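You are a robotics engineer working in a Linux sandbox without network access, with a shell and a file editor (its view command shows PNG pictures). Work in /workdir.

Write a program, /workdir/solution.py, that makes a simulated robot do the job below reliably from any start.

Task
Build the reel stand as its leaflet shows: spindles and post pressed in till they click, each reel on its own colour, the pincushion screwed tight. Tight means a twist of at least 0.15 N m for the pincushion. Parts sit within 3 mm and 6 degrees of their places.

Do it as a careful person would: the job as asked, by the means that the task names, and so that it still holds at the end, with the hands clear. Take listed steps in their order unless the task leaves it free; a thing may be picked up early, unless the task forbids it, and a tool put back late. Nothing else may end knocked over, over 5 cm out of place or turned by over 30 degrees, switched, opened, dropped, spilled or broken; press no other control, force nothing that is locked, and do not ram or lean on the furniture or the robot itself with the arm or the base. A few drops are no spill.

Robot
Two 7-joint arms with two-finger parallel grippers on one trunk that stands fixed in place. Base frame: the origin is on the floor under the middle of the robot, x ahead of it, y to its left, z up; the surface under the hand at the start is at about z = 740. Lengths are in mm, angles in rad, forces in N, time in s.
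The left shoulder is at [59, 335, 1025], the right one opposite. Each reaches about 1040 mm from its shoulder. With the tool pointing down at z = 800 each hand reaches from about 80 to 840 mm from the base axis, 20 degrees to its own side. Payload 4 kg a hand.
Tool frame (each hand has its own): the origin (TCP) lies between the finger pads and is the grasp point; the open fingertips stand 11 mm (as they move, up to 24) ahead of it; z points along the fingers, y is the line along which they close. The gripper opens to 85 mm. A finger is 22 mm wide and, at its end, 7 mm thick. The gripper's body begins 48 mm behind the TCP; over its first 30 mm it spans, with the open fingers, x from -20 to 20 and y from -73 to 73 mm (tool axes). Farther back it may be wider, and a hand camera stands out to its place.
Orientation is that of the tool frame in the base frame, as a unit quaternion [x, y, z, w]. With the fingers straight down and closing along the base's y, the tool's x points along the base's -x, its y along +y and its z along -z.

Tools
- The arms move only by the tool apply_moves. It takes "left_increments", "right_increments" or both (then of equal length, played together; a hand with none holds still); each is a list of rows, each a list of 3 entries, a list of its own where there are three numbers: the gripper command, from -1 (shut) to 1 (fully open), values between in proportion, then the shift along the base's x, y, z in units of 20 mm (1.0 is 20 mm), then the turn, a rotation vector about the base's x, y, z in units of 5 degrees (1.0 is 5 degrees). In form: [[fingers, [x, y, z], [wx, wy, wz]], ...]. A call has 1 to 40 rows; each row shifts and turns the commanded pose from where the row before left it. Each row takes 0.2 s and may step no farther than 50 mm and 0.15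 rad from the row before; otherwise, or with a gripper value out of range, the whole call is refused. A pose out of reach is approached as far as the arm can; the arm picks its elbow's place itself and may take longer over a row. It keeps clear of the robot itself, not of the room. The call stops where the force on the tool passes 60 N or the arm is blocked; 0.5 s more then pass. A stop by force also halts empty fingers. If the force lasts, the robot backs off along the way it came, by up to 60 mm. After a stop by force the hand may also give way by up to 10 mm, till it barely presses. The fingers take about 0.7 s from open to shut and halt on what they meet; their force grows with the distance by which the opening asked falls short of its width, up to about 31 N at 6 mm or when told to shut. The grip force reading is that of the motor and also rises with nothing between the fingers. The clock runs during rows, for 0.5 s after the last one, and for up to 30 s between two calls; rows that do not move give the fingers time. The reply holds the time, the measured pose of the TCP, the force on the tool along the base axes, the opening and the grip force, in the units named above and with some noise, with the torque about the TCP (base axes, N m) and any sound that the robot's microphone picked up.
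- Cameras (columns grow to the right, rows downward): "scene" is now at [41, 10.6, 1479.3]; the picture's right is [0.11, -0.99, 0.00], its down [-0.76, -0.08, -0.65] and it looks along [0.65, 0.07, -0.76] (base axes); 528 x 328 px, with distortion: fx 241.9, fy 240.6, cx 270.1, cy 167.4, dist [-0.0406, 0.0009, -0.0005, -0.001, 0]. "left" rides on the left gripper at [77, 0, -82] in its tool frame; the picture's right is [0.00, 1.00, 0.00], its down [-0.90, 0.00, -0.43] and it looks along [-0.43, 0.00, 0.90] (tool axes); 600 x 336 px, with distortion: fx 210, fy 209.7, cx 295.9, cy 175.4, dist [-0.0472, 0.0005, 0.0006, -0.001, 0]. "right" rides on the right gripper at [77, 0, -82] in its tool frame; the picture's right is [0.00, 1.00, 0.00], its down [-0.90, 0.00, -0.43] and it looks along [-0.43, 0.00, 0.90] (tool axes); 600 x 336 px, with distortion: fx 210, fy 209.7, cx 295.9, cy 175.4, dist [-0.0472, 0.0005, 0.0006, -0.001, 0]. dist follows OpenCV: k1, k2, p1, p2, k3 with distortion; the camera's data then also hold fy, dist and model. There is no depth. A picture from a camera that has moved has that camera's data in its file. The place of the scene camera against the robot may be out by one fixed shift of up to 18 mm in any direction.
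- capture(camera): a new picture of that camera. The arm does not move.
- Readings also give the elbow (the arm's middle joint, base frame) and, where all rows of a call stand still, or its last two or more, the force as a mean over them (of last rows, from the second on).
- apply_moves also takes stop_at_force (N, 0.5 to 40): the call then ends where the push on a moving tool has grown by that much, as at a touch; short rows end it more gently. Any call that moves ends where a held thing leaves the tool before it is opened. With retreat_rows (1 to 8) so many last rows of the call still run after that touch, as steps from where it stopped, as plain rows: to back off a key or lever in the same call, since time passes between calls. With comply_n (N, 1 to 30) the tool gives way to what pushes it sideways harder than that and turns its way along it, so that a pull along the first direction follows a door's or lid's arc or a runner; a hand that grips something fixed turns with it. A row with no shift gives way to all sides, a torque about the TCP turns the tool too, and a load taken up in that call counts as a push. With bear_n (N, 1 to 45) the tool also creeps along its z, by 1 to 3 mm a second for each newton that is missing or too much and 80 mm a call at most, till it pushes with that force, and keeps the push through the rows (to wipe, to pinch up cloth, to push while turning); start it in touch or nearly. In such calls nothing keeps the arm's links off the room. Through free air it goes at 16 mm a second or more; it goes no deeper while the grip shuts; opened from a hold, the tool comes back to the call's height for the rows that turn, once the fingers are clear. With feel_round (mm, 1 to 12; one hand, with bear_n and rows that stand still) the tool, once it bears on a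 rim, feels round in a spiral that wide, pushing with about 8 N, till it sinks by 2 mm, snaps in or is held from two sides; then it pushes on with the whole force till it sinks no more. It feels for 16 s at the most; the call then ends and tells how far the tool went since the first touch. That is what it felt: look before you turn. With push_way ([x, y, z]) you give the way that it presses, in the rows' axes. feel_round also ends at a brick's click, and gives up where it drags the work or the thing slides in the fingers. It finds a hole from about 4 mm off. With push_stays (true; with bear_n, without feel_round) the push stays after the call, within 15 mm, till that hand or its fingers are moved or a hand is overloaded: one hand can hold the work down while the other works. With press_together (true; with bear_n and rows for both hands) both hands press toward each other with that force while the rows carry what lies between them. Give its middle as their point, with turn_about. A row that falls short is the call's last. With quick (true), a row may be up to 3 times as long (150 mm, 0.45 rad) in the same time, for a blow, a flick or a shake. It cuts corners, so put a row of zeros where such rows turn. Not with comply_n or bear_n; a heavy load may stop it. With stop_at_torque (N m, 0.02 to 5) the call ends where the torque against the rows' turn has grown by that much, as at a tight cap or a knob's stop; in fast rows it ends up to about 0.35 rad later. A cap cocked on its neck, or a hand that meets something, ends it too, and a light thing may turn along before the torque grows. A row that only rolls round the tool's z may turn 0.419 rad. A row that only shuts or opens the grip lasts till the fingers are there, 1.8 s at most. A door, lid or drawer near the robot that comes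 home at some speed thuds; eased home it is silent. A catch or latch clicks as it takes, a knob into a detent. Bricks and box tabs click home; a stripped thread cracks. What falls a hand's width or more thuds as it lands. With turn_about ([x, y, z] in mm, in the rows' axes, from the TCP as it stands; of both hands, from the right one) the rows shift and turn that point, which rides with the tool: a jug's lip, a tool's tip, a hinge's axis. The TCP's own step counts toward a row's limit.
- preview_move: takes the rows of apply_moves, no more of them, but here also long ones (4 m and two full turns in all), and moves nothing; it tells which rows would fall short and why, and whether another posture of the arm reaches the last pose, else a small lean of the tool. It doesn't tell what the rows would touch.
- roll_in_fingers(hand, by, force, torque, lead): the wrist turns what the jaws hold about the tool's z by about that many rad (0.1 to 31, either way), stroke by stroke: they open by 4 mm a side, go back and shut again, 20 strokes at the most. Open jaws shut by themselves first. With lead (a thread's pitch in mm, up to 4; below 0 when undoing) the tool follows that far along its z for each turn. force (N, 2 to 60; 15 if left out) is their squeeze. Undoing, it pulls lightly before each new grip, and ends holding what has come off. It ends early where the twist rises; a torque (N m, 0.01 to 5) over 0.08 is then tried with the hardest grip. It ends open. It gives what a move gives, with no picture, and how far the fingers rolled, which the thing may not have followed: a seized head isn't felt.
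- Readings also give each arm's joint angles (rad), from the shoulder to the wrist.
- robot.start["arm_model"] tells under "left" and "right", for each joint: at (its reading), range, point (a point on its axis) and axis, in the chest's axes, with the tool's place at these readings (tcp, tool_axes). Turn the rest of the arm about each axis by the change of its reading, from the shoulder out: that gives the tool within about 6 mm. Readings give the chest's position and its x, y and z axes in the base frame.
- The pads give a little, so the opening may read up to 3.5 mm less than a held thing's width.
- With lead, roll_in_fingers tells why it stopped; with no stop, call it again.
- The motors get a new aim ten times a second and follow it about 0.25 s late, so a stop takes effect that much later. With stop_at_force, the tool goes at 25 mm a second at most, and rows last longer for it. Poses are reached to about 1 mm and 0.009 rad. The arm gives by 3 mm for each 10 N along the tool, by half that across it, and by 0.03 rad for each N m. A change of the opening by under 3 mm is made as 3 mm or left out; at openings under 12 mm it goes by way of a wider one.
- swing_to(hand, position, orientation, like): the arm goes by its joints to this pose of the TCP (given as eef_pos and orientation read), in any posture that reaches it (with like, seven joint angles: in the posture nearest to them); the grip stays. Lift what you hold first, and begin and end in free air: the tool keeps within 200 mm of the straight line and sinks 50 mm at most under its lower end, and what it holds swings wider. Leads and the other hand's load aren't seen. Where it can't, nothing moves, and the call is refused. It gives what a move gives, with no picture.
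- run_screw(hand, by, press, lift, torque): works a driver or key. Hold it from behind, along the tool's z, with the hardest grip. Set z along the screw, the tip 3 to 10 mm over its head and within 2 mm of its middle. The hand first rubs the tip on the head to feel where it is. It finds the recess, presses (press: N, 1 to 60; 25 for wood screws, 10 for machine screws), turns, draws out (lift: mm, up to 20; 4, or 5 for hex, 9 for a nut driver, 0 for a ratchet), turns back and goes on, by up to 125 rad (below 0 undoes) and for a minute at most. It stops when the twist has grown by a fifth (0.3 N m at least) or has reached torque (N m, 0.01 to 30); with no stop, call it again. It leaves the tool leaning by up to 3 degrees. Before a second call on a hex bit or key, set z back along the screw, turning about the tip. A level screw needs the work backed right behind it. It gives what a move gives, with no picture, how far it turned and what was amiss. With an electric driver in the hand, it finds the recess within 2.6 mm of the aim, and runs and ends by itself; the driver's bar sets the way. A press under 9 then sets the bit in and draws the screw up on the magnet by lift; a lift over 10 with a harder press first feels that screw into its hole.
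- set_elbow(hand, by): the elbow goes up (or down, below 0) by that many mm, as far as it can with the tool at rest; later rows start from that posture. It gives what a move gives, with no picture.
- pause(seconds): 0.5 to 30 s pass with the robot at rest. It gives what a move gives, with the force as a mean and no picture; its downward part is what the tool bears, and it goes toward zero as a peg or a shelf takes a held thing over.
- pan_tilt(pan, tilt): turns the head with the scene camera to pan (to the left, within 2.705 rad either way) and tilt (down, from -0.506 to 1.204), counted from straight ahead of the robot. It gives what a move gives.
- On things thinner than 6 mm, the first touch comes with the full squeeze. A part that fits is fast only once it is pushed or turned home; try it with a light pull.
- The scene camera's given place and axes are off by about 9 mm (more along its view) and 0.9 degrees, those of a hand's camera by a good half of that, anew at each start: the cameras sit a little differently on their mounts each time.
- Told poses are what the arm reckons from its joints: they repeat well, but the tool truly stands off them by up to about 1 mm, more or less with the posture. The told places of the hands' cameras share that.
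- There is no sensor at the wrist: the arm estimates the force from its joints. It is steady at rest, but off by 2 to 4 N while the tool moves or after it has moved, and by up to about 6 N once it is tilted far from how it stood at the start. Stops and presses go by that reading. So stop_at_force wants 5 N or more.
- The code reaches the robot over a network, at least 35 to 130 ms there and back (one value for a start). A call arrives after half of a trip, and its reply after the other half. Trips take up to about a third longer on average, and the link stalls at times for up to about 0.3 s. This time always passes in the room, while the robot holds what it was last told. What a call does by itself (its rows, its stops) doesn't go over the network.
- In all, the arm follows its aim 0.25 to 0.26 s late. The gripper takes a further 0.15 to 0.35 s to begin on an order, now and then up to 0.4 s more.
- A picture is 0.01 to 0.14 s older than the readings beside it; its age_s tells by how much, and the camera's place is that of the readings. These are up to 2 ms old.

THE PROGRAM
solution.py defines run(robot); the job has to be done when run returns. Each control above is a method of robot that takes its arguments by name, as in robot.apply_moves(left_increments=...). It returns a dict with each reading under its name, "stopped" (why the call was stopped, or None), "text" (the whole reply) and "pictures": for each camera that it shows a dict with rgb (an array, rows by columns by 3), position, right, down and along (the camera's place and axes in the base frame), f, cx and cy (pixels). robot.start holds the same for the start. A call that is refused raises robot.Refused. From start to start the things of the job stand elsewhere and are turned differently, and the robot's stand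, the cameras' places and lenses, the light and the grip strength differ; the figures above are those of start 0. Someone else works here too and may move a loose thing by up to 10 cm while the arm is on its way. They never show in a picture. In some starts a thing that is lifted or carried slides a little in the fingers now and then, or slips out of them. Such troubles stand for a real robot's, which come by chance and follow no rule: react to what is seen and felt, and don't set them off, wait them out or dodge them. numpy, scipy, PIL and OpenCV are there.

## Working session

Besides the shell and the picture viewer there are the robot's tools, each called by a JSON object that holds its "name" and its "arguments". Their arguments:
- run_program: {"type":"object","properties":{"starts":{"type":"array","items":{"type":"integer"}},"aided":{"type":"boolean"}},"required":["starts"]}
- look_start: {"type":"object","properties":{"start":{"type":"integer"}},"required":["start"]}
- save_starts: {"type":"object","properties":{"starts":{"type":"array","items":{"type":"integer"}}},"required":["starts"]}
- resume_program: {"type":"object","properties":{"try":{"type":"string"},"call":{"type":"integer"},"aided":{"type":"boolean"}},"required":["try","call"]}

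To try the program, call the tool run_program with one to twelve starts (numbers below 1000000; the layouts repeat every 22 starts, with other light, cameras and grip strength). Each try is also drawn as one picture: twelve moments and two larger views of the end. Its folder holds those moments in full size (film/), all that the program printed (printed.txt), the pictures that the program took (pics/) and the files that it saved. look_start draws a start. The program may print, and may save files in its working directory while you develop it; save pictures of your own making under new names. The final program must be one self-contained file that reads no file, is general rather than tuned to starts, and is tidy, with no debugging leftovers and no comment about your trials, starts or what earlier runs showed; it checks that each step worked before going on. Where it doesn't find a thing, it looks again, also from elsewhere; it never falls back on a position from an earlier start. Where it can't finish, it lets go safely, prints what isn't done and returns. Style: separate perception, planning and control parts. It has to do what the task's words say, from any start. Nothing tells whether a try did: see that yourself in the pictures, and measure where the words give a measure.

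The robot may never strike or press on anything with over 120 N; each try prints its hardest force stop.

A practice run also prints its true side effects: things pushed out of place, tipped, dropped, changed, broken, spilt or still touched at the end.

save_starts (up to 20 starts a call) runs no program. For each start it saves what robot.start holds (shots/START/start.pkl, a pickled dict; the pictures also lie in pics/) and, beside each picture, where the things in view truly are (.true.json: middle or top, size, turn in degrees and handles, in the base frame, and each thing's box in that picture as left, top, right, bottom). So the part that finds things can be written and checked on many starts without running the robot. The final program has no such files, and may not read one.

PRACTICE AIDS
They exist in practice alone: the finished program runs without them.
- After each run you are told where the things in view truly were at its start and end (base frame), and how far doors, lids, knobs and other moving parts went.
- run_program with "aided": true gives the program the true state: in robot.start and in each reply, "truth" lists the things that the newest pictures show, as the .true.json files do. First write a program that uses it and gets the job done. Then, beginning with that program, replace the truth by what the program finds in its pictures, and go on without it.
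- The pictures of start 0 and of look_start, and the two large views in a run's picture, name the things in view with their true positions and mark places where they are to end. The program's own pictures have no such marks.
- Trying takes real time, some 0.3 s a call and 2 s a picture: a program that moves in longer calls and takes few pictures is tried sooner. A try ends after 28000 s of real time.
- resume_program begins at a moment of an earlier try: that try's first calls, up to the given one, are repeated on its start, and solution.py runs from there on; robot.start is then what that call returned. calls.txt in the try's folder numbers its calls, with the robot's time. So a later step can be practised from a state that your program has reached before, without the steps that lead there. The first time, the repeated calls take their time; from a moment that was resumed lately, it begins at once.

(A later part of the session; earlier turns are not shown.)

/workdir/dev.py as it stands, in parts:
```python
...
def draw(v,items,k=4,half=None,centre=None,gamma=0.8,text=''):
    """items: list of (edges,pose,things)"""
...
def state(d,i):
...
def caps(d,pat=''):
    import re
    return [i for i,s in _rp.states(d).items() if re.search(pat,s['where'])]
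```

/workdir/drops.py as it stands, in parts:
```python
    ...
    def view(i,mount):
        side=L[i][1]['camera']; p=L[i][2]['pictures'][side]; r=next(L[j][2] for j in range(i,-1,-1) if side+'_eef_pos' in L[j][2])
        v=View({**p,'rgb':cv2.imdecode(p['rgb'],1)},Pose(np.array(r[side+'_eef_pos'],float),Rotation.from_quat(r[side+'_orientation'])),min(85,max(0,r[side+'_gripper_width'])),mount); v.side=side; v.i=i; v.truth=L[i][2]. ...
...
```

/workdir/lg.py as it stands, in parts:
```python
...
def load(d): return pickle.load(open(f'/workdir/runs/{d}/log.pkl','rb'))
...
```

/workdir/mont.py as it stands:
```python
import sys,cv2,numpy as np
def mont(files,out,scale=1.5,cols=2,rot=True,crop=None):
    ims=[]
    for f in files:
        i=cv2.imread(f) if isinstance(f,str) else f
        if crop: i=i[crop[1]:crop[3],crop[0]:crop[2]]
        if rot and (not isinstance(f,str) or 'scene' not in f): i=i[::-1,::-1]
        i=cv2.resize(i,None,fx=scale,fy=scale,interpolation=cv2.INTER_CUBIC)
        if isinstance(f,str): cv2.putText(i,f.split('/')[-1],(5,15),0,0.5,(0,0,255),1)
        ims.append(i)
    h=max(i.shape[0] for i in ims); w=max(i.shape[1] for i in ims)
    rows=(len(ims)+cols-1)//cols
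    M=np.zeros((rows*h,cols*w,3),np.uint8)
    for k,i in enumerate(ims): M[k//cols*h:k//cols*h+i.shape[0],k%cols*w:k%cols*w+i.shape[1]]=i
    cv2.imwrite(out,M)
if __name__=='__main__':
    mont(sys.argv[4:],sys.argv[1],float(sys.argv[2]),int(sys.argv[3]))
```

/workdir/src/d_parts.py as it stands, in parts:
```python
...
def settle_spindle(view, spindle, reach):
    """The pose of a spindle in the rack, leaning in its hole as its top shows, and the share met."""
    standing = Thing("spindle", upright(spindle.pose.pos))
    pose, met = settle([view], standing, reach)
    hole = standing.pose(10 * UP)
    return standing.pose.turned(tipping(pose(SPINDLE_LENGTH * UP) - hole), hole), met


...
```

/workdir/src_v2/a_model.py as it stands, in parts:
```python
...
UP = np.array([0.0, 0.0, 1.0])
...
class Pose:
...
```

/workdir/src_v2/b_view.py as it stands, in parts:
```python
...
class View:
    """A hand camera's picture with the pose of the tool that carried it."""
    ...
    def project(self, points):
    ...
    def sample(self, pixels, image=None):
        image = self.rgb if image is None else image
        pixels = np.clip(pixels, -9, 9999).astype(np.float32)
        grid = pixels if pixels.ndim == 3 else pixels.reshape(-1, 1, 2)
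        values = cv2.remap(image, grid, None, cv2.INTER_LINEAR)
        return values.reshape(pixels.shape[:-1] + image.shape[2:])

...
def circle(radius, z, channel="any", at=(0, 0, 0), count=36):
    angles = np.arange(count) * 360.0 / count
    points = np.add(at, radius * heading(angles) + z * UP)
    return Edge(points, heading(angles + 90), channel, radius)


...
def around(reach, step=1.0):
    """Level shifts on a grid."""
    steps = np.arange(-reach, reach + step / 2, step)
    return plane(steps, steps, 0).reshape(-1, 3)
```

View /workdir/v/a.png

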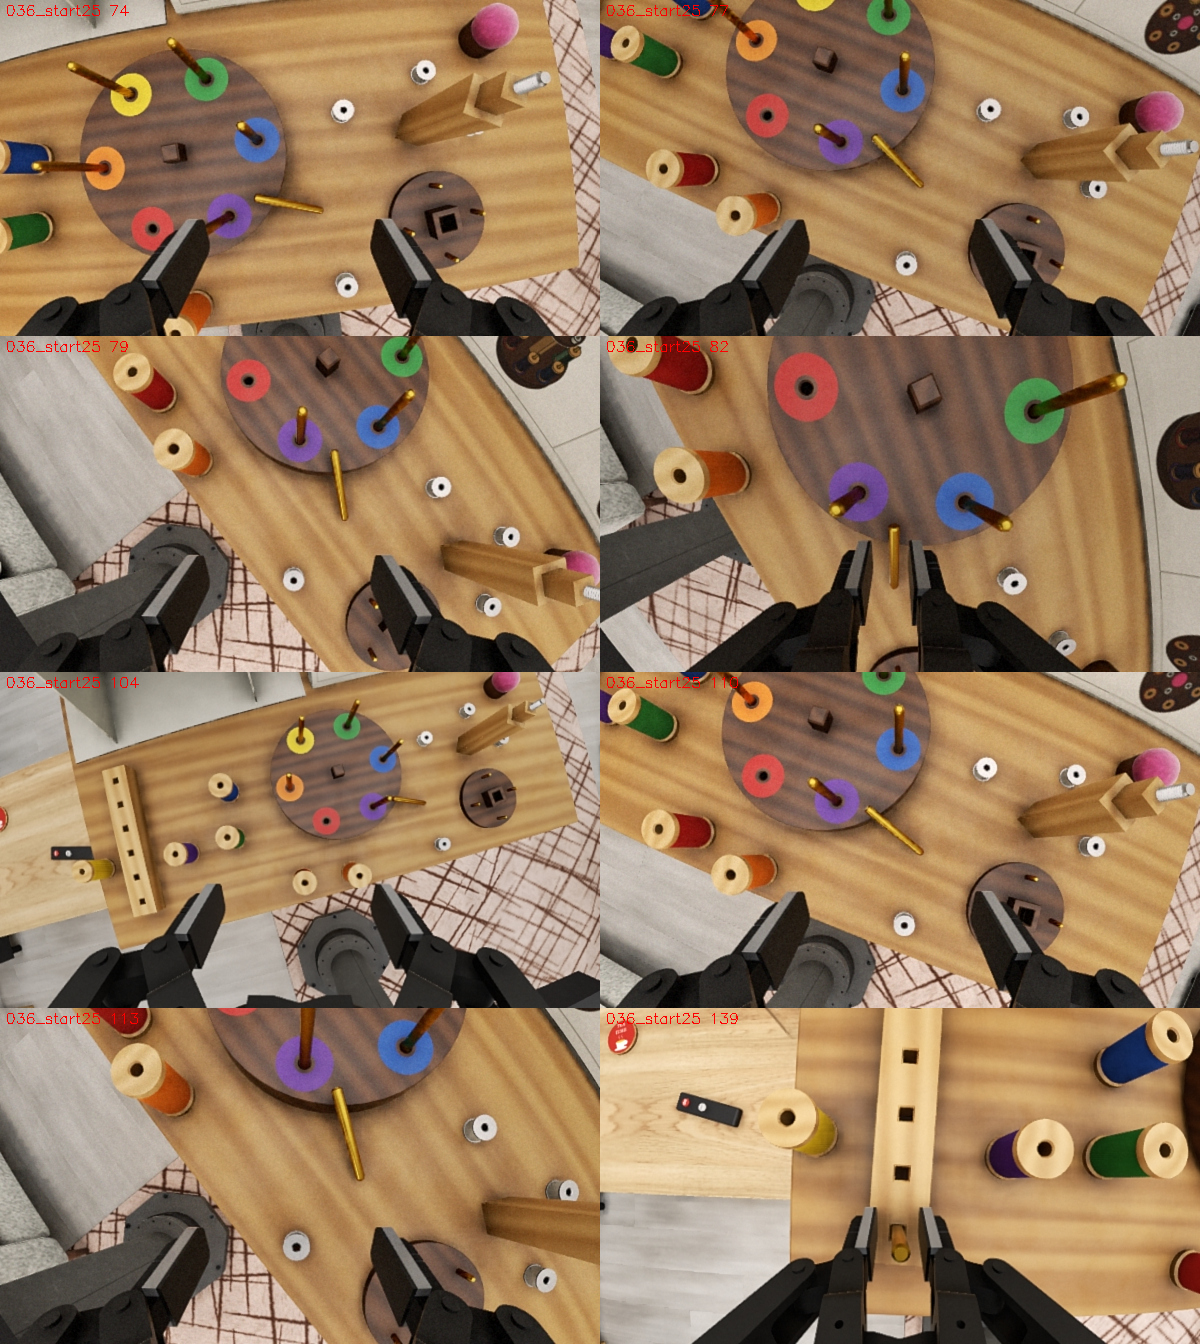

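```bash
cd /workdir && grep -H "^lead" runs/0*/printed.txt; ls -la *.py | grep -v "Dec 28 0" | tail -20; sed -n 1,40p drops.py; sed -n 1,30p t36.py
```

```text
runs/031_start17/printed.txt:lead 0.94 -0.55
runs/031_start17/printed.txt:lead -0.13 -0.55
runs/031_start17/printed.txt:lead 0.21 -1.0
runs/031_start18/printed.txt:lead -0.42 -0.97
runs/031_start18/printed.txt:lead -0.3 -1.0
runs/032_start17/printed.txt:lead -0.09 -0.4
runs/032_start17/printed.txt:lead 0.25 0.4
runs/032_start17/printed.txt:lead 0.25 0.4
runs/032_start17/printed.txt:lead -0.38 -0.4
runs/032_start17/printed.txt:lead 0.28 0.4
runs/032_start17/printed.txt:lead -0.39 -0.4
runs/032_start17/printed.txt:lead 0.31 -0.97
runs/032_start17/printed.txt:lead -0.39 -0.4
runs/032_start17/printed.txt:lead 0.2 -0.97
runs/032_start17/printed.txt:lead -0.15 -0.98
runs/032_start17/printed.txt:lead -0.4 -0.4
runs/032_start17/printed.txt:lead 0.38 -0.97
runs/032_start17/printed.txt:lead -0.4 -0.4
runs/032_start17/printed.txt:lead 0.25 0.4
runs/032_start17/printed.txt:lead -0.37 -0.4
runs/032_start17/printed.txt:lead 0.15 -0.97
runs/032_start17/printed.txt:lead 0.34 0.4
runs/032_start17/printed.txt:lead -0.27 -0.4
runs/032_start17/printed.txt:lead -0.32 -0.41
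runs/032_start17/printed.txt:lead -0.32 -0.4
runs/032_start17/printed.txt:lead -0.41 -0.41
runs/032_start3/printed.txt:lead -0.19 -0.65
runs/032_start3/printed.txt:lead -0.52 -1.0
runs/032_start5/printed.txt:lead -0.56 -0.93
runs/032_start5/printed.txt:lead -0.31 -0.97
runs/035_start25/printed.txt:lead -0.13 -0.88
runs/036_start25/printed.txt:lead 11.26 -0.8
runs/036_start25/printed.txt:lead 2.69 -0.86
-rw-r--r-- 1 agent agent   1346 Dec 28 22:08 t35.py
-rw-r--r-- 1 agent agent    859 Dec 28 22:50 t36.py
-rw-r--r-- 1 agent agent   1133 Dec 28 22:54 t37.py
-rw-r--r-- 1 agent agent    764 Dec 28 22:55 t38.py
-rw-r--r-- 1 agent agent    214 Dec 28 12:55 t4.py
-rw-r--r-- 1 agent agent    761 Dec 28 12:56 t5.py
-rw-r--r-- 1 agent agent   1521 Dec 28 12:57 t6.py
-rw-r--r-- 1 agent agent   1407 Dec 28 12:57 t7.py
-rw-r--r-- 1 agent agent    959 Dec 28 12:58 t8.py
-rw-r--r-- 1 agent agent   1047 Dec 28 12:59 t9.py
-rw-r--r-- 1 agent agent    676 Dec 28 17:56 tt.py
-rw-r--r-- 1 agent agent    908 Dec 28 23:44 tw.py
-rw-r--r-- 1 agent agent   1771 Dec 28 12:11 vis.py
-rw-r--r-- 1 agent agent   1352 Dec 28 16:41 x1.py
-rw-r--r-- 1 agent agent   1727 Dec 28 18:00 x2.py
-rw-r--r-- 1 agent agent   1238 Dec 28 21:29 x3.py
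-rw-r--r-- 1 agent agent   1053 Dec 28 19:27 x4.py
-rw-r--r-- 1 agent agent   1359 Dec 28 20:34 x5.py
-rw-r--r-- 1 agent agent   1127 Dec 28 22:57 x6.py
-rw-r--r-- 1 agent agent      6 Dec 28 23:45 x7.py
from dev import *
import lg
def rounds(d):
    """calibrated views of each look-round of a staged-drop run, with the true lying things"""
    f=f'/workdir/runs/{d}/rounds.pkl'
    L=lg.load(d)
    def view(i,mount):
        side=L[i][1]['camera']; p=L[i][2]['pictures'][side]; r=next(L[j][2] for j in range(i,-1,-1) if side+'_eef_pos' in L[j][2])
        v=View({**p,'rgb':cv2.imdecode(p['rgb'],1)},Pose(np.array(r[side+'_eef_pos'],float),Rotation.from_quat(r[side+'_orientation'])),min(85,max(0,r[side+'_gripper_width'])),mount); v.side=side; v.i=i; v.truth=L[i][2].get('truth',[]); return v
    C=[i for i,e in enumerate(L) if e[0]=='capture']
    if not os.path.exists(f):
        m={}; allv=[]
        for side in('right','left'):
            vs=[view(i,np.zeros(6)) for i in C if 'survey' in L[i][3] and L[i][1]['camera']==side]
            m[side],base,err=calibrate(vs,spot_base(vs)); allv+=vs
        base=align_with_tenon(allv,base); t=find_table(allv,base)
        pickle.dump((m,base.pos,base.yaw,(t.low,t.high,t.back),ring_hues(allv,base)),open(f,'wb'))
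    m,bp,by,t,hues=pickle.load(open(f,'rb'))
    S=[i for i in C if 'sweep' in L[i][3] and 'survey' not in L[i][3]]
    R=[[view(i,m[L[i][1]['camera']]) for i in S[k:k+6]] for k in range(0,len(S),6)]
    first=[view(i,m[L[i][1]['camera']]) for i in C if 'survey' in L[i][3]]
    return first,R,Thing('base',upright(bp,by)),Table(*t)
def truth(vs):
    out={}
    for v in vs:
        for t in v.truth:
            if not any(n==t['name'] and np.linalg.norm(np.subtract(o['centre'],t['centre']))<6 for (n,_),o in out.items()): out[t['name'],len(out)]=t
    return list(out.values())
import os
from dev import *
import lg
d='033_start8'; L=lg.load(d)
class R: start=L[0][2]
reaches={k:Arm(R,k).reach for k in('left','right')}
C=caps(d,'inspect'); S=[state(d,i) for i in C[:3]]; s=S[0]; t=[t for t in s.loose if t.lies][0]; t.pose,m=settle([q.v for q in S],t,12,s.things,10)
others=[o for o in s.things if o is not t]
print(len(plan_righting(reaches,t,s.things,s.table)))
g,w,st=list(lying_grasps(t))[-2]
for k,r in reaches.items():
  print(k,awkwardness(r,[t.pose*g],40,others,s.table,80),(t.pose*g).rot.apply(UP))
  for goal in list(resting_poses('post',False,r,others,s.table))[::3]:
    tool=goal*g; print(Thing('post',goal).middle.round(),round(r.margin(tool)),round(clearance(tool,40,others,s.table)),(-tool.rot.apply(UP)@heading(r.bearing(tool.pos))).round(2),round(min(o.distance(goal(np.outer(np.linspace(0,129,9),UP))).min() for o in others)))
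```

```bash
cd /workdir && ls runs/*/states.pkl 2>/dev/null | tr '\n' ' '; cat replay.py; python - <<'E'
import lg,glob,os,cv2,numpy as np
for d in ['027_start17','031_start17','031_start18','032_start17','032_start3','032_start5','035_start25','036_start25']:
    L=lg.load(d)
    print(d,[i for i,e in enumerate(L) if e[0]=='capture' and 'stand_up>seize' in e[3]])
    print(''.join(l for l in open(f'runs/{d}/printed.txt') if 'right spindle' in l or 'set down spindle' in l))
E
```

```text
runs/013_start0/states.pkl runs/013_start1/states.pkl runs/013_start2/states.pkl runs/013_start3/states.pkl runs/016_start0/states.pkl runs/016_start1/states.pkl runs/016_start4/states.pkl runs/016_start5/states.pkl runs/016_start6/states.pkl runs/016_start7/states.pkl runs/016_start8/states.pkl runs/016_start9/states.pkl runs/020_start4/states.pkl runs/020_start5/states.pkl runs/021_start0/states.pkl runs/021_start1/states.pkl runs/021_start6/states.pkl runs/021_start7/states.pkl runs/021_start8/states.pkl runs/021_start9/states.pkl runs/024_start10/states.pkl runs/024_start12/states.pkl runs/026_start16/states.pkl runs/027_start17/states.pkl runs/027_start18/states.pkl runs/028_start19/states.pkl runs/028_start20/states.pkl runs/028_start21/states.pkl runs/031_start17/states.pkl runs/031_start18/states.pkl runs/032_start17/states.pkl runs/032_start3/states.pkl runs/032_start5/states.pkl runs/033_start6/states.pkl runs/033_start7/states.pkl runs/033_start8/states.pkl """Replays a recorded try against the solution.py that was run (or the current one)."""
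import importlib.util,cv2,sys,pickle
from lg import load
class End(BaseException): pass
class Fake:
    class Refused(Exception): pass
    def __init__(s,log,until=None):
        s.log=log; s.i=0; s.start=s.dec(log[0][2]); s.until=until or len(log)
    def dec(s,r):
        r=dict(r)
        if 'pictures' in r: r['pictures']={c:{**p,'rgb':cv2.imdecode(p['rgb'],1)} for c,p in r['pictures'].items()}
        return r
    def __getattr__(s,name):
        def call(**kw):
            s.i+=1
            if s.i>=s.until: raise End()
            n,k,r,w=s.log[s.i]
            if n!=name: print('MISMATCH',s.i,n,name); raise End()
            if 'refused' in r: raise s.Refused(r['refused'])
            return s.dec(r)
        return call
def module(d):
    sp=importlib.util.spec_from_file_location('sol',f'/workdir/runs/{d}/solution.py'); m=importlib.util.module_from_spec(sp); sys.modules['sol']=m; sp.loader.exec_module(m); return m
def states(d,quiet=True):
    """Replays, and gives for each capture: the view and a snapshot of the things."""
    import os,io,contextlib
    f=f'/workdir/runs/{d}/states.pkl'
    if os.path.exists(f): return pickle.load(open(f,'rb'))
    m=module(d); fake=Fake(load(d)); out={}
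    b=m.Builder(fake); look=m.Arm.look
    P=lambda p:(p.pos.copy(),p.rot.as_quat())
    T=lambda t:t and (t.kind,P(t.pose),t.ring)
    def spy(arm,*a,**k):
        v=look(arm,*a,**k)
        out[fake.i]=dict(side=arm.side,tool=P(arm.pose),opening=arm.opening,mount=arm.mount.copy(),held=T(arm.held),base=T(b.base),rack=T(b.rack),loose=[T(t) for t in b.loose],mounted=[T(t) for t in b.mounted],where=fake.log[fake.i][3],table=b.table and ((b.table.low,b.table.high,b.table.back) if hasattr(b.table,'low') else (b.table.outline[:,0].min(0),b.table.outline[:,0].max(0),b.table.back)),hues=b.hues)
        return v
    m.Arm.look=spy
    with contextlib.redirect_stdout(io.StringIO()):
        try: b.build()
        except End: pass
        except Exception as e: print('EXC',e,file=sys.stderr)
    last={s['side']:s['mount'] for s in out.values()}
    for s in out.values():
        if not s['mount'].any(): s['mount']=last[s['side']]
    if fake.i<len(fake.log)-1: print('replayed only',fake.i,len(fake.log))
    pickle.dump(out,open(f,'wb')); return out
if __name__=='__main__':
    for d in sys.argv[1:]: print(d,len(states(d)))
027_start17 [59, 62, 87, 118, 120, 260, 286, 289, 306, 331, 334]
53 right spindle [833. 109. 744.] 90 left 0.5 lean -24 8 to [601. 363. 746.] 0
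82 right spindle [832. 107. 744.] 90 left 2.5 lean -52 8 to [602. 363. 746.] 0
112 right spindle [832. 107. 744.] 90 left 3.3 lean -24 8 to [602. 363. 746.] 0
131 set down spindle (0, 0) -0.8
258 right spindle [735. -86. 765.] 90 right 9.7 lean -20 8 to [ 601. -374.  744.] 90
282 right spindle [738. -84. 766.] 90 right 9.7 lean -20 8 to [ 677. -358.  744.] 90
298 set down spindle (0, 0) -0.7
300 right spindle [ 658. -326.  744.] 90 left 0.0 lean -52 8 to [681. 363. 746.] 0
325 right spindle [ 654. -317.  744.] 90 left 0.0 lean -52 8 to [682. 363. 746.] 0

031_start17 [97, 116, 193]
95 right spindle [808. 198. 744.] left 31.7 lean -20 8 to [695. 192. 744.] 90
109 set down spindle (0, 0) 0.3
111 right spindle [688. 229. 744.] left 0.2 lean -15 8 to [601. 363. 746.] 0
129 set down spindle (0, 0) -1.2
188 right spindle [710. -77. 765.] left 0.6 lean -24 8 to [641. 364. 746.] 0
207 set down spindle (0, 0) -1.9

031_start18 [67, 166, 452]
61 right spindle [593. 214. 744.] right 0.4 lean -24 8 to [555. 374. 746.] 0
80 set down spindle (0, 0) -1.6
159 right spindle [626. 128. 744.] right 0.0 lean -15 8 to [555. 374. 746.] 0
180 set down spindle (0, 0) -1.5

032_start17 [234, 275, 306, 346, 438, 466]
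231 right spindle [691. -36. 763.] left 8.0 lean -15 75.0 to [610.  83. 744.] 90
271 right spindle [691. -36. 764.] left 8.1 lean -30 75.0 to [725. 236. 744.] 90
304 right spindle [690. -36. 764.] right 8.1 lean -15 75.0 to [ 664. -360.  744.] 90
344 right spindle [691. -36. 765.] right 8.0 lean -30 75.0 to [ 662. -386.  744.] 90
436 right spindle [691. -36. 764.] right 8.7 lean 0 8 to [ 662. -386.  744.] 90
452 set down spindle (0, 0) -1.6
454 right spindle [ 628. -371.  744.] left 0.0 lean -52 8 to [601. 364. 746.] 0
480 set down spindle (0, 0) -0.4

032_start3 [66, 84, 184, 323, 416, 433, 465]
64 right spindle [605. 217. 744.] left 8.0 lean 0 8 to [615. 209. 744.] 90
77 set down spindle (0, 0) 0.3
79 right spindle [583. 229. 744.] left 0.0 lean -52 8 to [590. 354. 746.] 0
97 set down spindle (0, 0) 1.6
178 right spindle [688.  40. 765.] right 0.1 lean -24 8 to [590. 355. 746.] 0
197 set down spindle (0, 0) -0.7

032_start5 [71, 170]
65 right spindle [651. 228. 744.] left 1.7 lean -15 8 to [595. 350. 746.] 0
85 set down spindle (0, 0) 1.6
165 right spindle [614. 143. 744.] right 0.0 lean -15 8 to [594. 351. 746.] 0
182 set down spindle (0, 0) 3.8

035_start25 [106]
101 right spindle [ 646. -100.  744.] right 0.1 lean -15 8 to [591. 353. 746.] 0
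118 set down spindle (0, 0) 7.5

036_start25 [82, 118]
80 right spindle [ 643. -102.  762.] right 0.1 lean -13 8 to [591. 353. 746.] 0
114 right spindle [ 634. -106.  758.] left 0.2 lean -26 8 to [591. 353. 746.] 0
130 set down spindle (0, 0) 2.3
```

```bash
cd /workdir && python - <<'E'
import lg,cv2,numpy as np
items=[('027_start17',118),('027_start17',260),('031_start17',97),('031_start17',116),('031_start17',193),('031_start18',67),('031_start18',166),('032_start17',438),('032_start17',466),('032_start3',66),('032_start3',84),('032_start3',184),('032_start5',71),('032_start5',170),('035_start25',106),('036_start25',118)]
ims=[];C={}
for d,i in items:
    L=C.setdefault(d,None) or lg.load(d); C[d]=L
    p=list(L[i][2]['pictures'].values())[0]; im=cv2.imdecode(p['rgb'],1)[:,:,::-1]
    c=im[130:300,270:325]; c=cv2.resize(c,None,fx=3,fy=3,interpolation=cv2.INTER_CUBIC).copy()
    cv2.putText(c,f'{d[:3]}_{d[9:]}:{i}',(3,14),0,0.5,(0,0,255),1); ims.append(c)
cv2.imwrite('v/a.png',np.vstack([np.hstack(ims[:8]),np.hstack(ims[8:])]))
E
```

```text
(no output)
```

View /workdir/v/a.png

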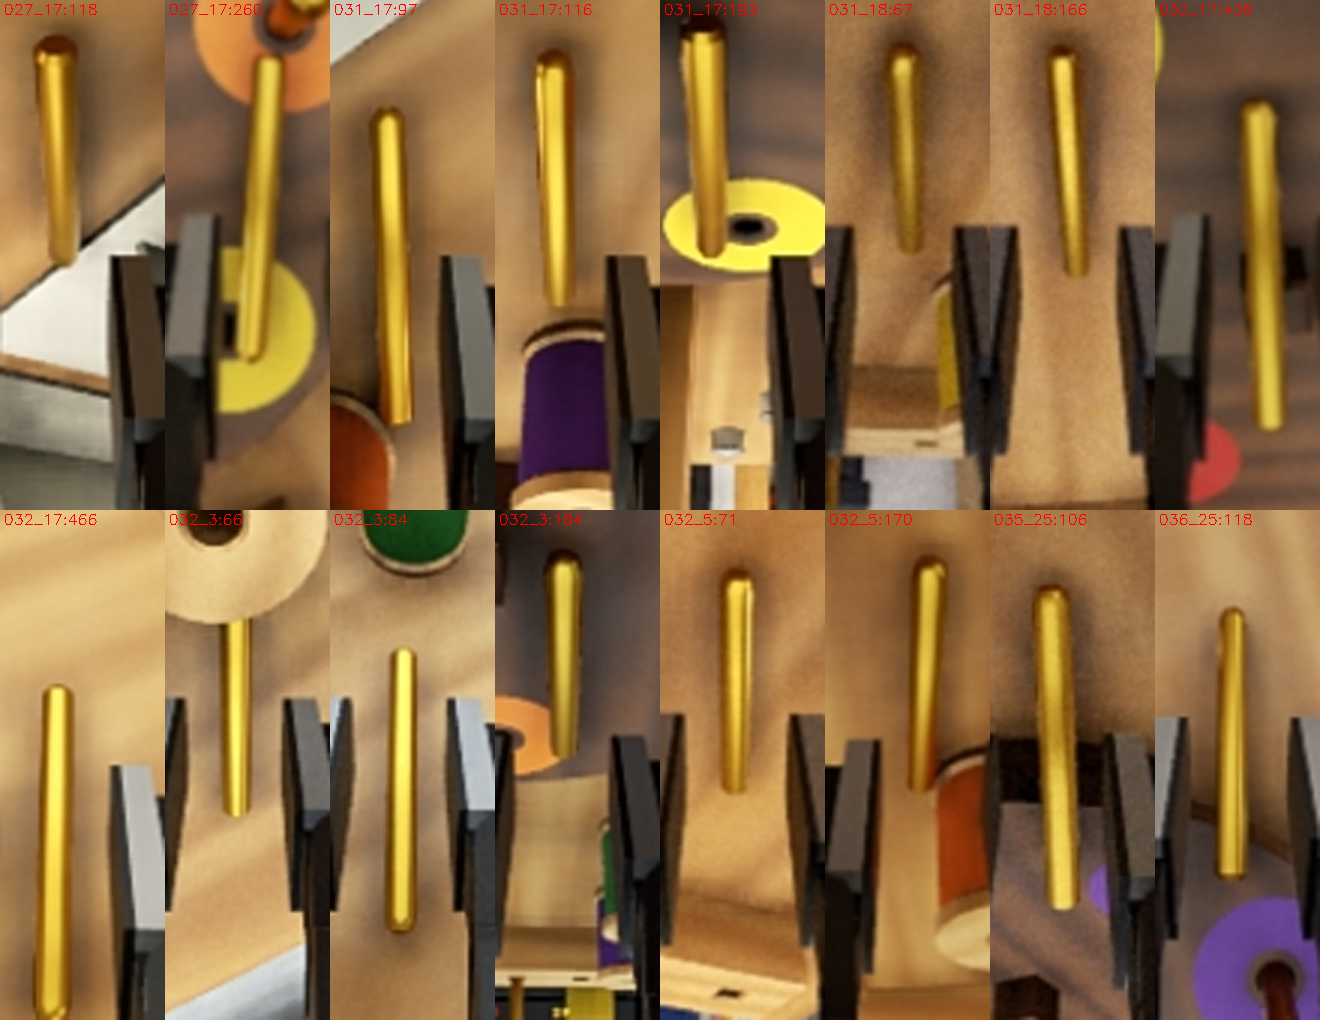

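```bash
cd /workdir && cat > t39.py <<'E'
from dev import *
ims=[]
for d in ['027_start17','031_start17','031_start18','032_start17','032_start3','032_start5','024_start10','026_start16','028_start19','028_start20','028_start21']:
    out=[]
    for i in caps(d,'take>seize>confirm'):
        s=state(d,i); sp=[t for t in s.loose if t.kind=='spindle' and not t.lies]
        if not sp: continue
        t=min(sp,key=lambda t:np.linalg.norm((t.pose.pos-s.v.tool.pos)[:2]))
        if np.linalg.norm((t.pose.pos-s.v.tool.pos)[:2])>15: continue
        p,m=settle_spindle(s.v,t,9 if s.v.tool.pos[2]>830 else 4)
        out.append(f"{i}{'H' if s.v.tool.pos[2]>830 else 'L'}:{m:.2f}")
        if s.v.tool.pos[2]<830 and (m<0.8 or len(out)<3): ims.append(draw(s.v,[],k=4,half=20,centre=s.v.project(p(75*UP)),text=f'{d[:3]}_{d[9:]}:{i} {m:.2f}'))
    print(d,' '.join(out))
mont(ims,'v/a.png',1,8,rot=False)
E
python t39.py
```

```text
027_start17 26H:0.62 29L:0.75 138H:0.81 140L:0.69 158H:0.71 161L:0.30 186H:0.81 188L:0.75 204H:0.63 207L:0.50 231H:0.69 233L:0.69
031_start17 29H:0.69 32L:0.57 66H:0.88 69L:0.74 136H:0.88 138L:0.75 154H:0.81 156L:0.73 213H:0.81 215L:0.69 232H:0.38 255H:0.56 259L:0.69 274H:0.31 298H:0.75 301L:0.56 317H:0.34 337H:0.31 355H:0.38 376H:0.36 399H:0.27 420H:0.38 442H:0.31
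031_start18 27H:0.88 30L:0.69 89H:0.94 91L:0.75 107H:0.81 111L:0.69 126H:1.00 128L:0.69 189H:0.81 191L:0.75 206H:0.69 209L:0.69 224H:0.69 226L:0.75 242H:0.56 245L:0.62
032_start17 29H:0.69 32L:0.81 67H:1.00 70L:0.73 95H:0.94 98L:0.69 123H:0.88 126L:0.62 165H:0.88 168L:0.69 192H:0.46 195L:0.00 373H:0.75 375L:0.72 399H:0.39 486H:0.94 489L:0.75 580H:0.41 654H:0.38
032_start3 30H:1.00 32L:0.75 103H:0.94 105L:0.81 121H:1.00 123L:0.75 142H:1.00 145L:0.75 207H:1.00 210L:0.75 226H:1.00 229L:0.75 246H:1.00 248L:0.75 264H:1.00 266L:0.62
032_start5 29H:0.81 31L:0.77 92H:1.00 94L:0.75 110H:0.62 112L:0.75 130H:0.94 133L:0.69 192H:0.94 194L:0.75 211H:0.69 214L:0.75 229H:1.00 233L:0.69 252H:0.69 255L:0.65
024_start10 
026_start16 27H:0.88 29L:0.75 47H:1.00 49L:0.75 72H:0.81 75L:0.74 97H:0.81 99L:0.75 114H:1.00 116L:0.75 133H:0.56 135L:0.75
028_start19 28H:0.56 30L:0.84 39H:0.88 41L:0.81 49H:0.57 52L:0.75 60H:0.65 63L:0.75 71H:1.00 73L:0.62
028_start20 27H:0.81 30L:0.69 38H:0.75 41L:0.69 50H:0.94 53L:0.81 61H:1.00 64L:0.75 73H:1.00 75L:0.69
028_start21 28H:0.69 30L:0.69 38H:0.75 40L:0.65 48H:0.75 51L:0.75 59H:0.78 62L:0.75 70H:0.94 72L:0.75
```

View /workdir/v/a.png

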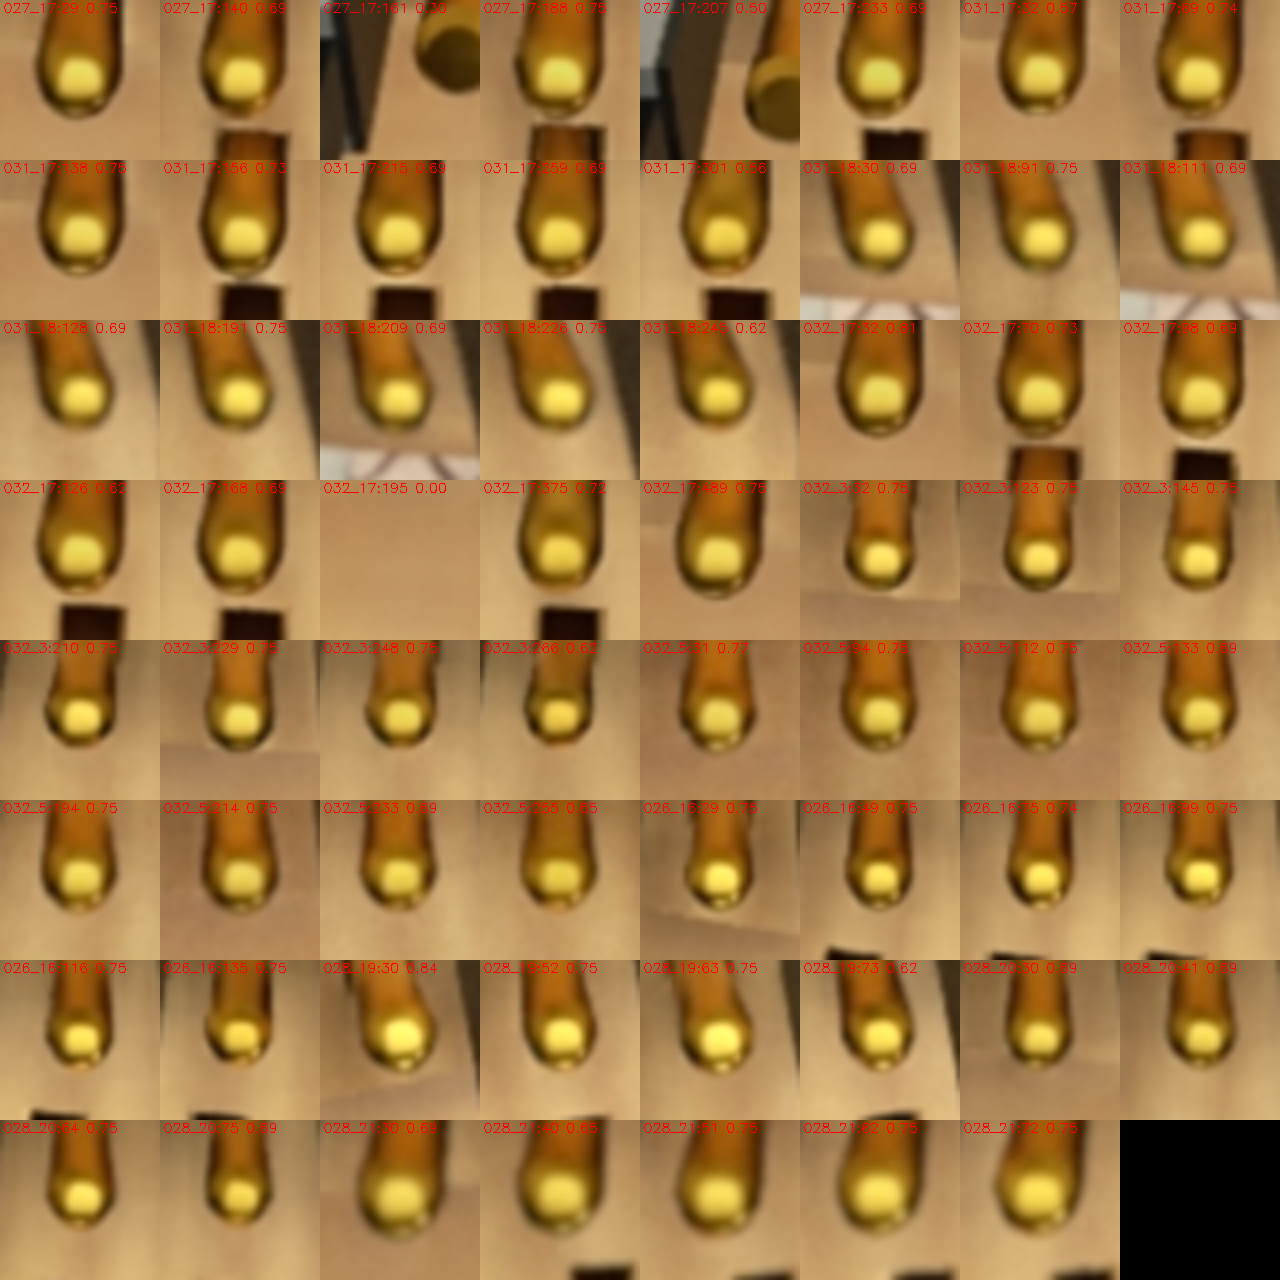

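```bash
cd /workdir && cat > t40.py <<'E'
from dev import *
import lg
def spot(view,top):
    spots = top + around(7, 0.5)
    inner, outer = (view.sample(view.project(spots[:, None] + circle(r, 0, count=12).points))[..., 1] for r in (1, 3.5))
    return (inner.mean(1) - outer.max(1)).max()
for d in ['027_start17','031_start17','031_start18','032_start17','032_start3','032_start5','026_start16','028_start19','028_start20','028_start21']:
    out=[]
    for i in caps(d,'take>seize>confirm'):
        s=state(d,i); sp=[t for t in s.loose if t.kind=='spindle' and not t.lies]
        if not sp: continue
        t=min(sp,key=lambda t:np.linalg.norm((t.pose.pos-s.v.tool.pos)[:2]))
        if np.linalg.norm((t.pose.pos-s.v.tool.pos)[:2])>15: continue
        out.append(f"{i}{'H' if s.v.tool.pos[2]>830 else 'L'}:{spot(s.v,t.top):.2f}")
    print(d,' '.join(out))
for d in ['036_start25']+[f'035_start{k}' for k in range(23,33)]:
    L=lg.load(d); out=[]
    for i,e in enumerate(L):
        if e[0]=='capture' and 'take>seize>confirm' in e[3] and e[1]['camera']=='left':
            r=L[i-1][2]
            if abs(r['left_gripper_width']-26)>2: continue
            p=e[2]['pictures']['left']; tool=Pose(np.array(r['left_eef_pos'],float),Rotation.from_quat(r['left_orientation']))
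            v=View({**p,'rgb':cv2.imdecode(p['rgb'],1)},tool,26,np.zeros(6))
            out.append(f"{i}{'H' if tool.pos[2]>830 else 'L'}:{spot(v,np.r_[tool([0,0,5.5])[:2],821]):.2f}")
    print(d,' '.join(out))
E
python t40.py
```

```text
027_start17 26H:0.06 29L:0.44 138H:0.10 140L:0.39 158H:0.03 161L:0.02 186H:0.10 188L:0.45 204H:0.03 207L:0.03 231H:0.08 233L:0.35
031_start17 29H:0.10 32L:0.35 66H:0.06 69L:0.43 136H:0.07 138L:0.37 154H:0.07 156L:0.42 213H:0.03 215L:0.34 232H:-0.00 255H:0.00 259L:0.38 274H:-0.00 298H:0.04 301L:0.32 317H:-0.00 337H:-0.00 355H:-0.01 376H:-0.00 399H:-0.00 420H:0.00 442H:-0.00
031_start18 27H:0.14 30L:0.37 89H:0.13 91L:0.42 107H:0.16 111L:0.39 126H:0.10 128L:0.33 189H:0.13 191L:0.38 206H:0.08 209L:0.39 224H:0.09 226L:0.42 242H:0.05 245L:0.33
032_start17 29H:0.04 32L:0.43 67H:0.12 70L:0.41 95H:0.07 98L:0.36 123H:0.08 126L:0.36 165H:0.08 168L:0.34 192H:0.01 195L:0.03 373H:0.06 375L:0.31 399H:0.00 486H:0.11 489L:0.44 580H:0.00 654H:0.00
032_start3 30H:0.23 32L:0.47 103H:0.22 105L:0.47 121H:0.20 123L:0.48 142H:0.25 145L:0.48 207H:0.21 210L:0.45 226H:0.24 229L:0.44 246H:0.21 248L:0.39 264H:0.16 266L:0.37
032_start5 29H:0.03 31L:0.35 92H:0.07 94L:0.39 110H:0.04 112L:0.35 130H:0.07 133L:0.28 192H:0.10 194L:0.30 211H:0.04 214L:0.37 229H:0.03 233L:0.33 252H:0.00 255L:0.23
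026_start16 27H:0.11 29L:0.43 47H:0.10 49L:0.38 72H:0.08 75L:0.31 97H:0.07 99L:0.40 114H:0.12 116L:0.30 133H:-0.00 135L:0.28
028_start19 28H:0.12 30L:0.46 39H:0.18 41L:0.51 49H:0.05 52L:0.32 60H:0.09 63L:0.41 71H:0.11 73L:0.31
028_start20 27H:0.09 30L:0.38 38H:0.09 41L:0.34 50H:0.13 53L:0.41 61H:0.13 64L:0.39 73H:0.11 75L:0.30
028_start21 28H:0.02 30L:0.35 38H:-0.00 40L:0.32 48H:-0.01 51L:0.32 59H:0.04 62L:0.33 70H:0.05 72L:0.32
036_start25 3H:0.15 5L:0.40 20H:0.15 22L:0.29 37H:0.09 39L:0.27 136H:0.17 139L:0.09 159H:0.02 162L:0.08 185H:0.12 188L:0.08 209H:0.12 212L:0.08 234H:0.14 237L:0.12
035_start23 28H:0.22 31L:0.47 48H:0.20 50L:0.47 78H:0.21 80L:0.47 98H:0.22 100L:0.45 117H:0.14 120L:0.41 139H:0.09 142L:0.40
035_start24 29H:0.11 31L:0.42 50H:0.21 53L:0.10 68H:0.20 71L:0.31 91H:0.16 94L:0.09 109H:0.19 111L:0.27 127H:0.06 130L:-0.01
035_start25 27H:0.12 30L:0.44 46H:0.15 48L:0.37 66H:0.08 69L:0.40 127H:0.19 130L:0.34 147H:0.00 150L:0.03 170H:0.13 173L:0.33 191H:0.01 194L:0.02 216H:0.14 218L:0.34 235H:0.00 255H:0.00 258L:-0.00 280H:0.00 301H:0.00 304L:0.03 325H:0.00 346H:0.00 349L:0.02 370H:0.00 373L:0.02
035_start26 31H:0.27 33L:0.52 52H:0.21 54L:0.49 72H:0.23 74L:0.50 95H:0.15 98L:0.45 113H:0.17 116L:0.40 132H:0.13 135L:0.37
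035_start27 28H:0.12 30L:0.38 46H:0.13 48L:0.30 64H:0.13 66L:0.36 82H:0.13 84L:0.39 102H:0.14 104L:0.32 119H:0.12 121L:0.30
035_start28 28H:0.14 31L:0.45 53H:0.14 56L:0.35 72H:0.16 75L:0.43 90H:0.19 93L:0.38 108H:0.10 111L:0.35 127H:0.11 130L:0.32
035_start29 31H:0.22 33L:0.03 48H:0.09 50L:0.00 66H:0.01 69L:0.00 84H:0.08 86L:-0.00 102H:0.18 104L:-0.00 119H:0.07 122L:0.00
035_start30 26H:0.18 28L:0.41 43H:0.13 46L:0.44 64H:0.20 66L:0.43 83H:0.17 86L:0.40 101H:0.20 103L:0.36 118H:0.14 121L:0.34
035_start31 29H:0.14 31L:0.40 50H:0.08 52L:0.41 69H:0.08 71L:0.40 88H:0.09 91L:0.36 106H:0.08 108L:0.32 123H:0.03 126L:0.25
035_start32 28H:0.03 31L:0.35 48H:0.00 51L:0.40 67H:0.00 70L:0.38 85H:0.07 87L:0.49 103H:0.07 105L:0.36 120H:0.00 125L:0.34
```

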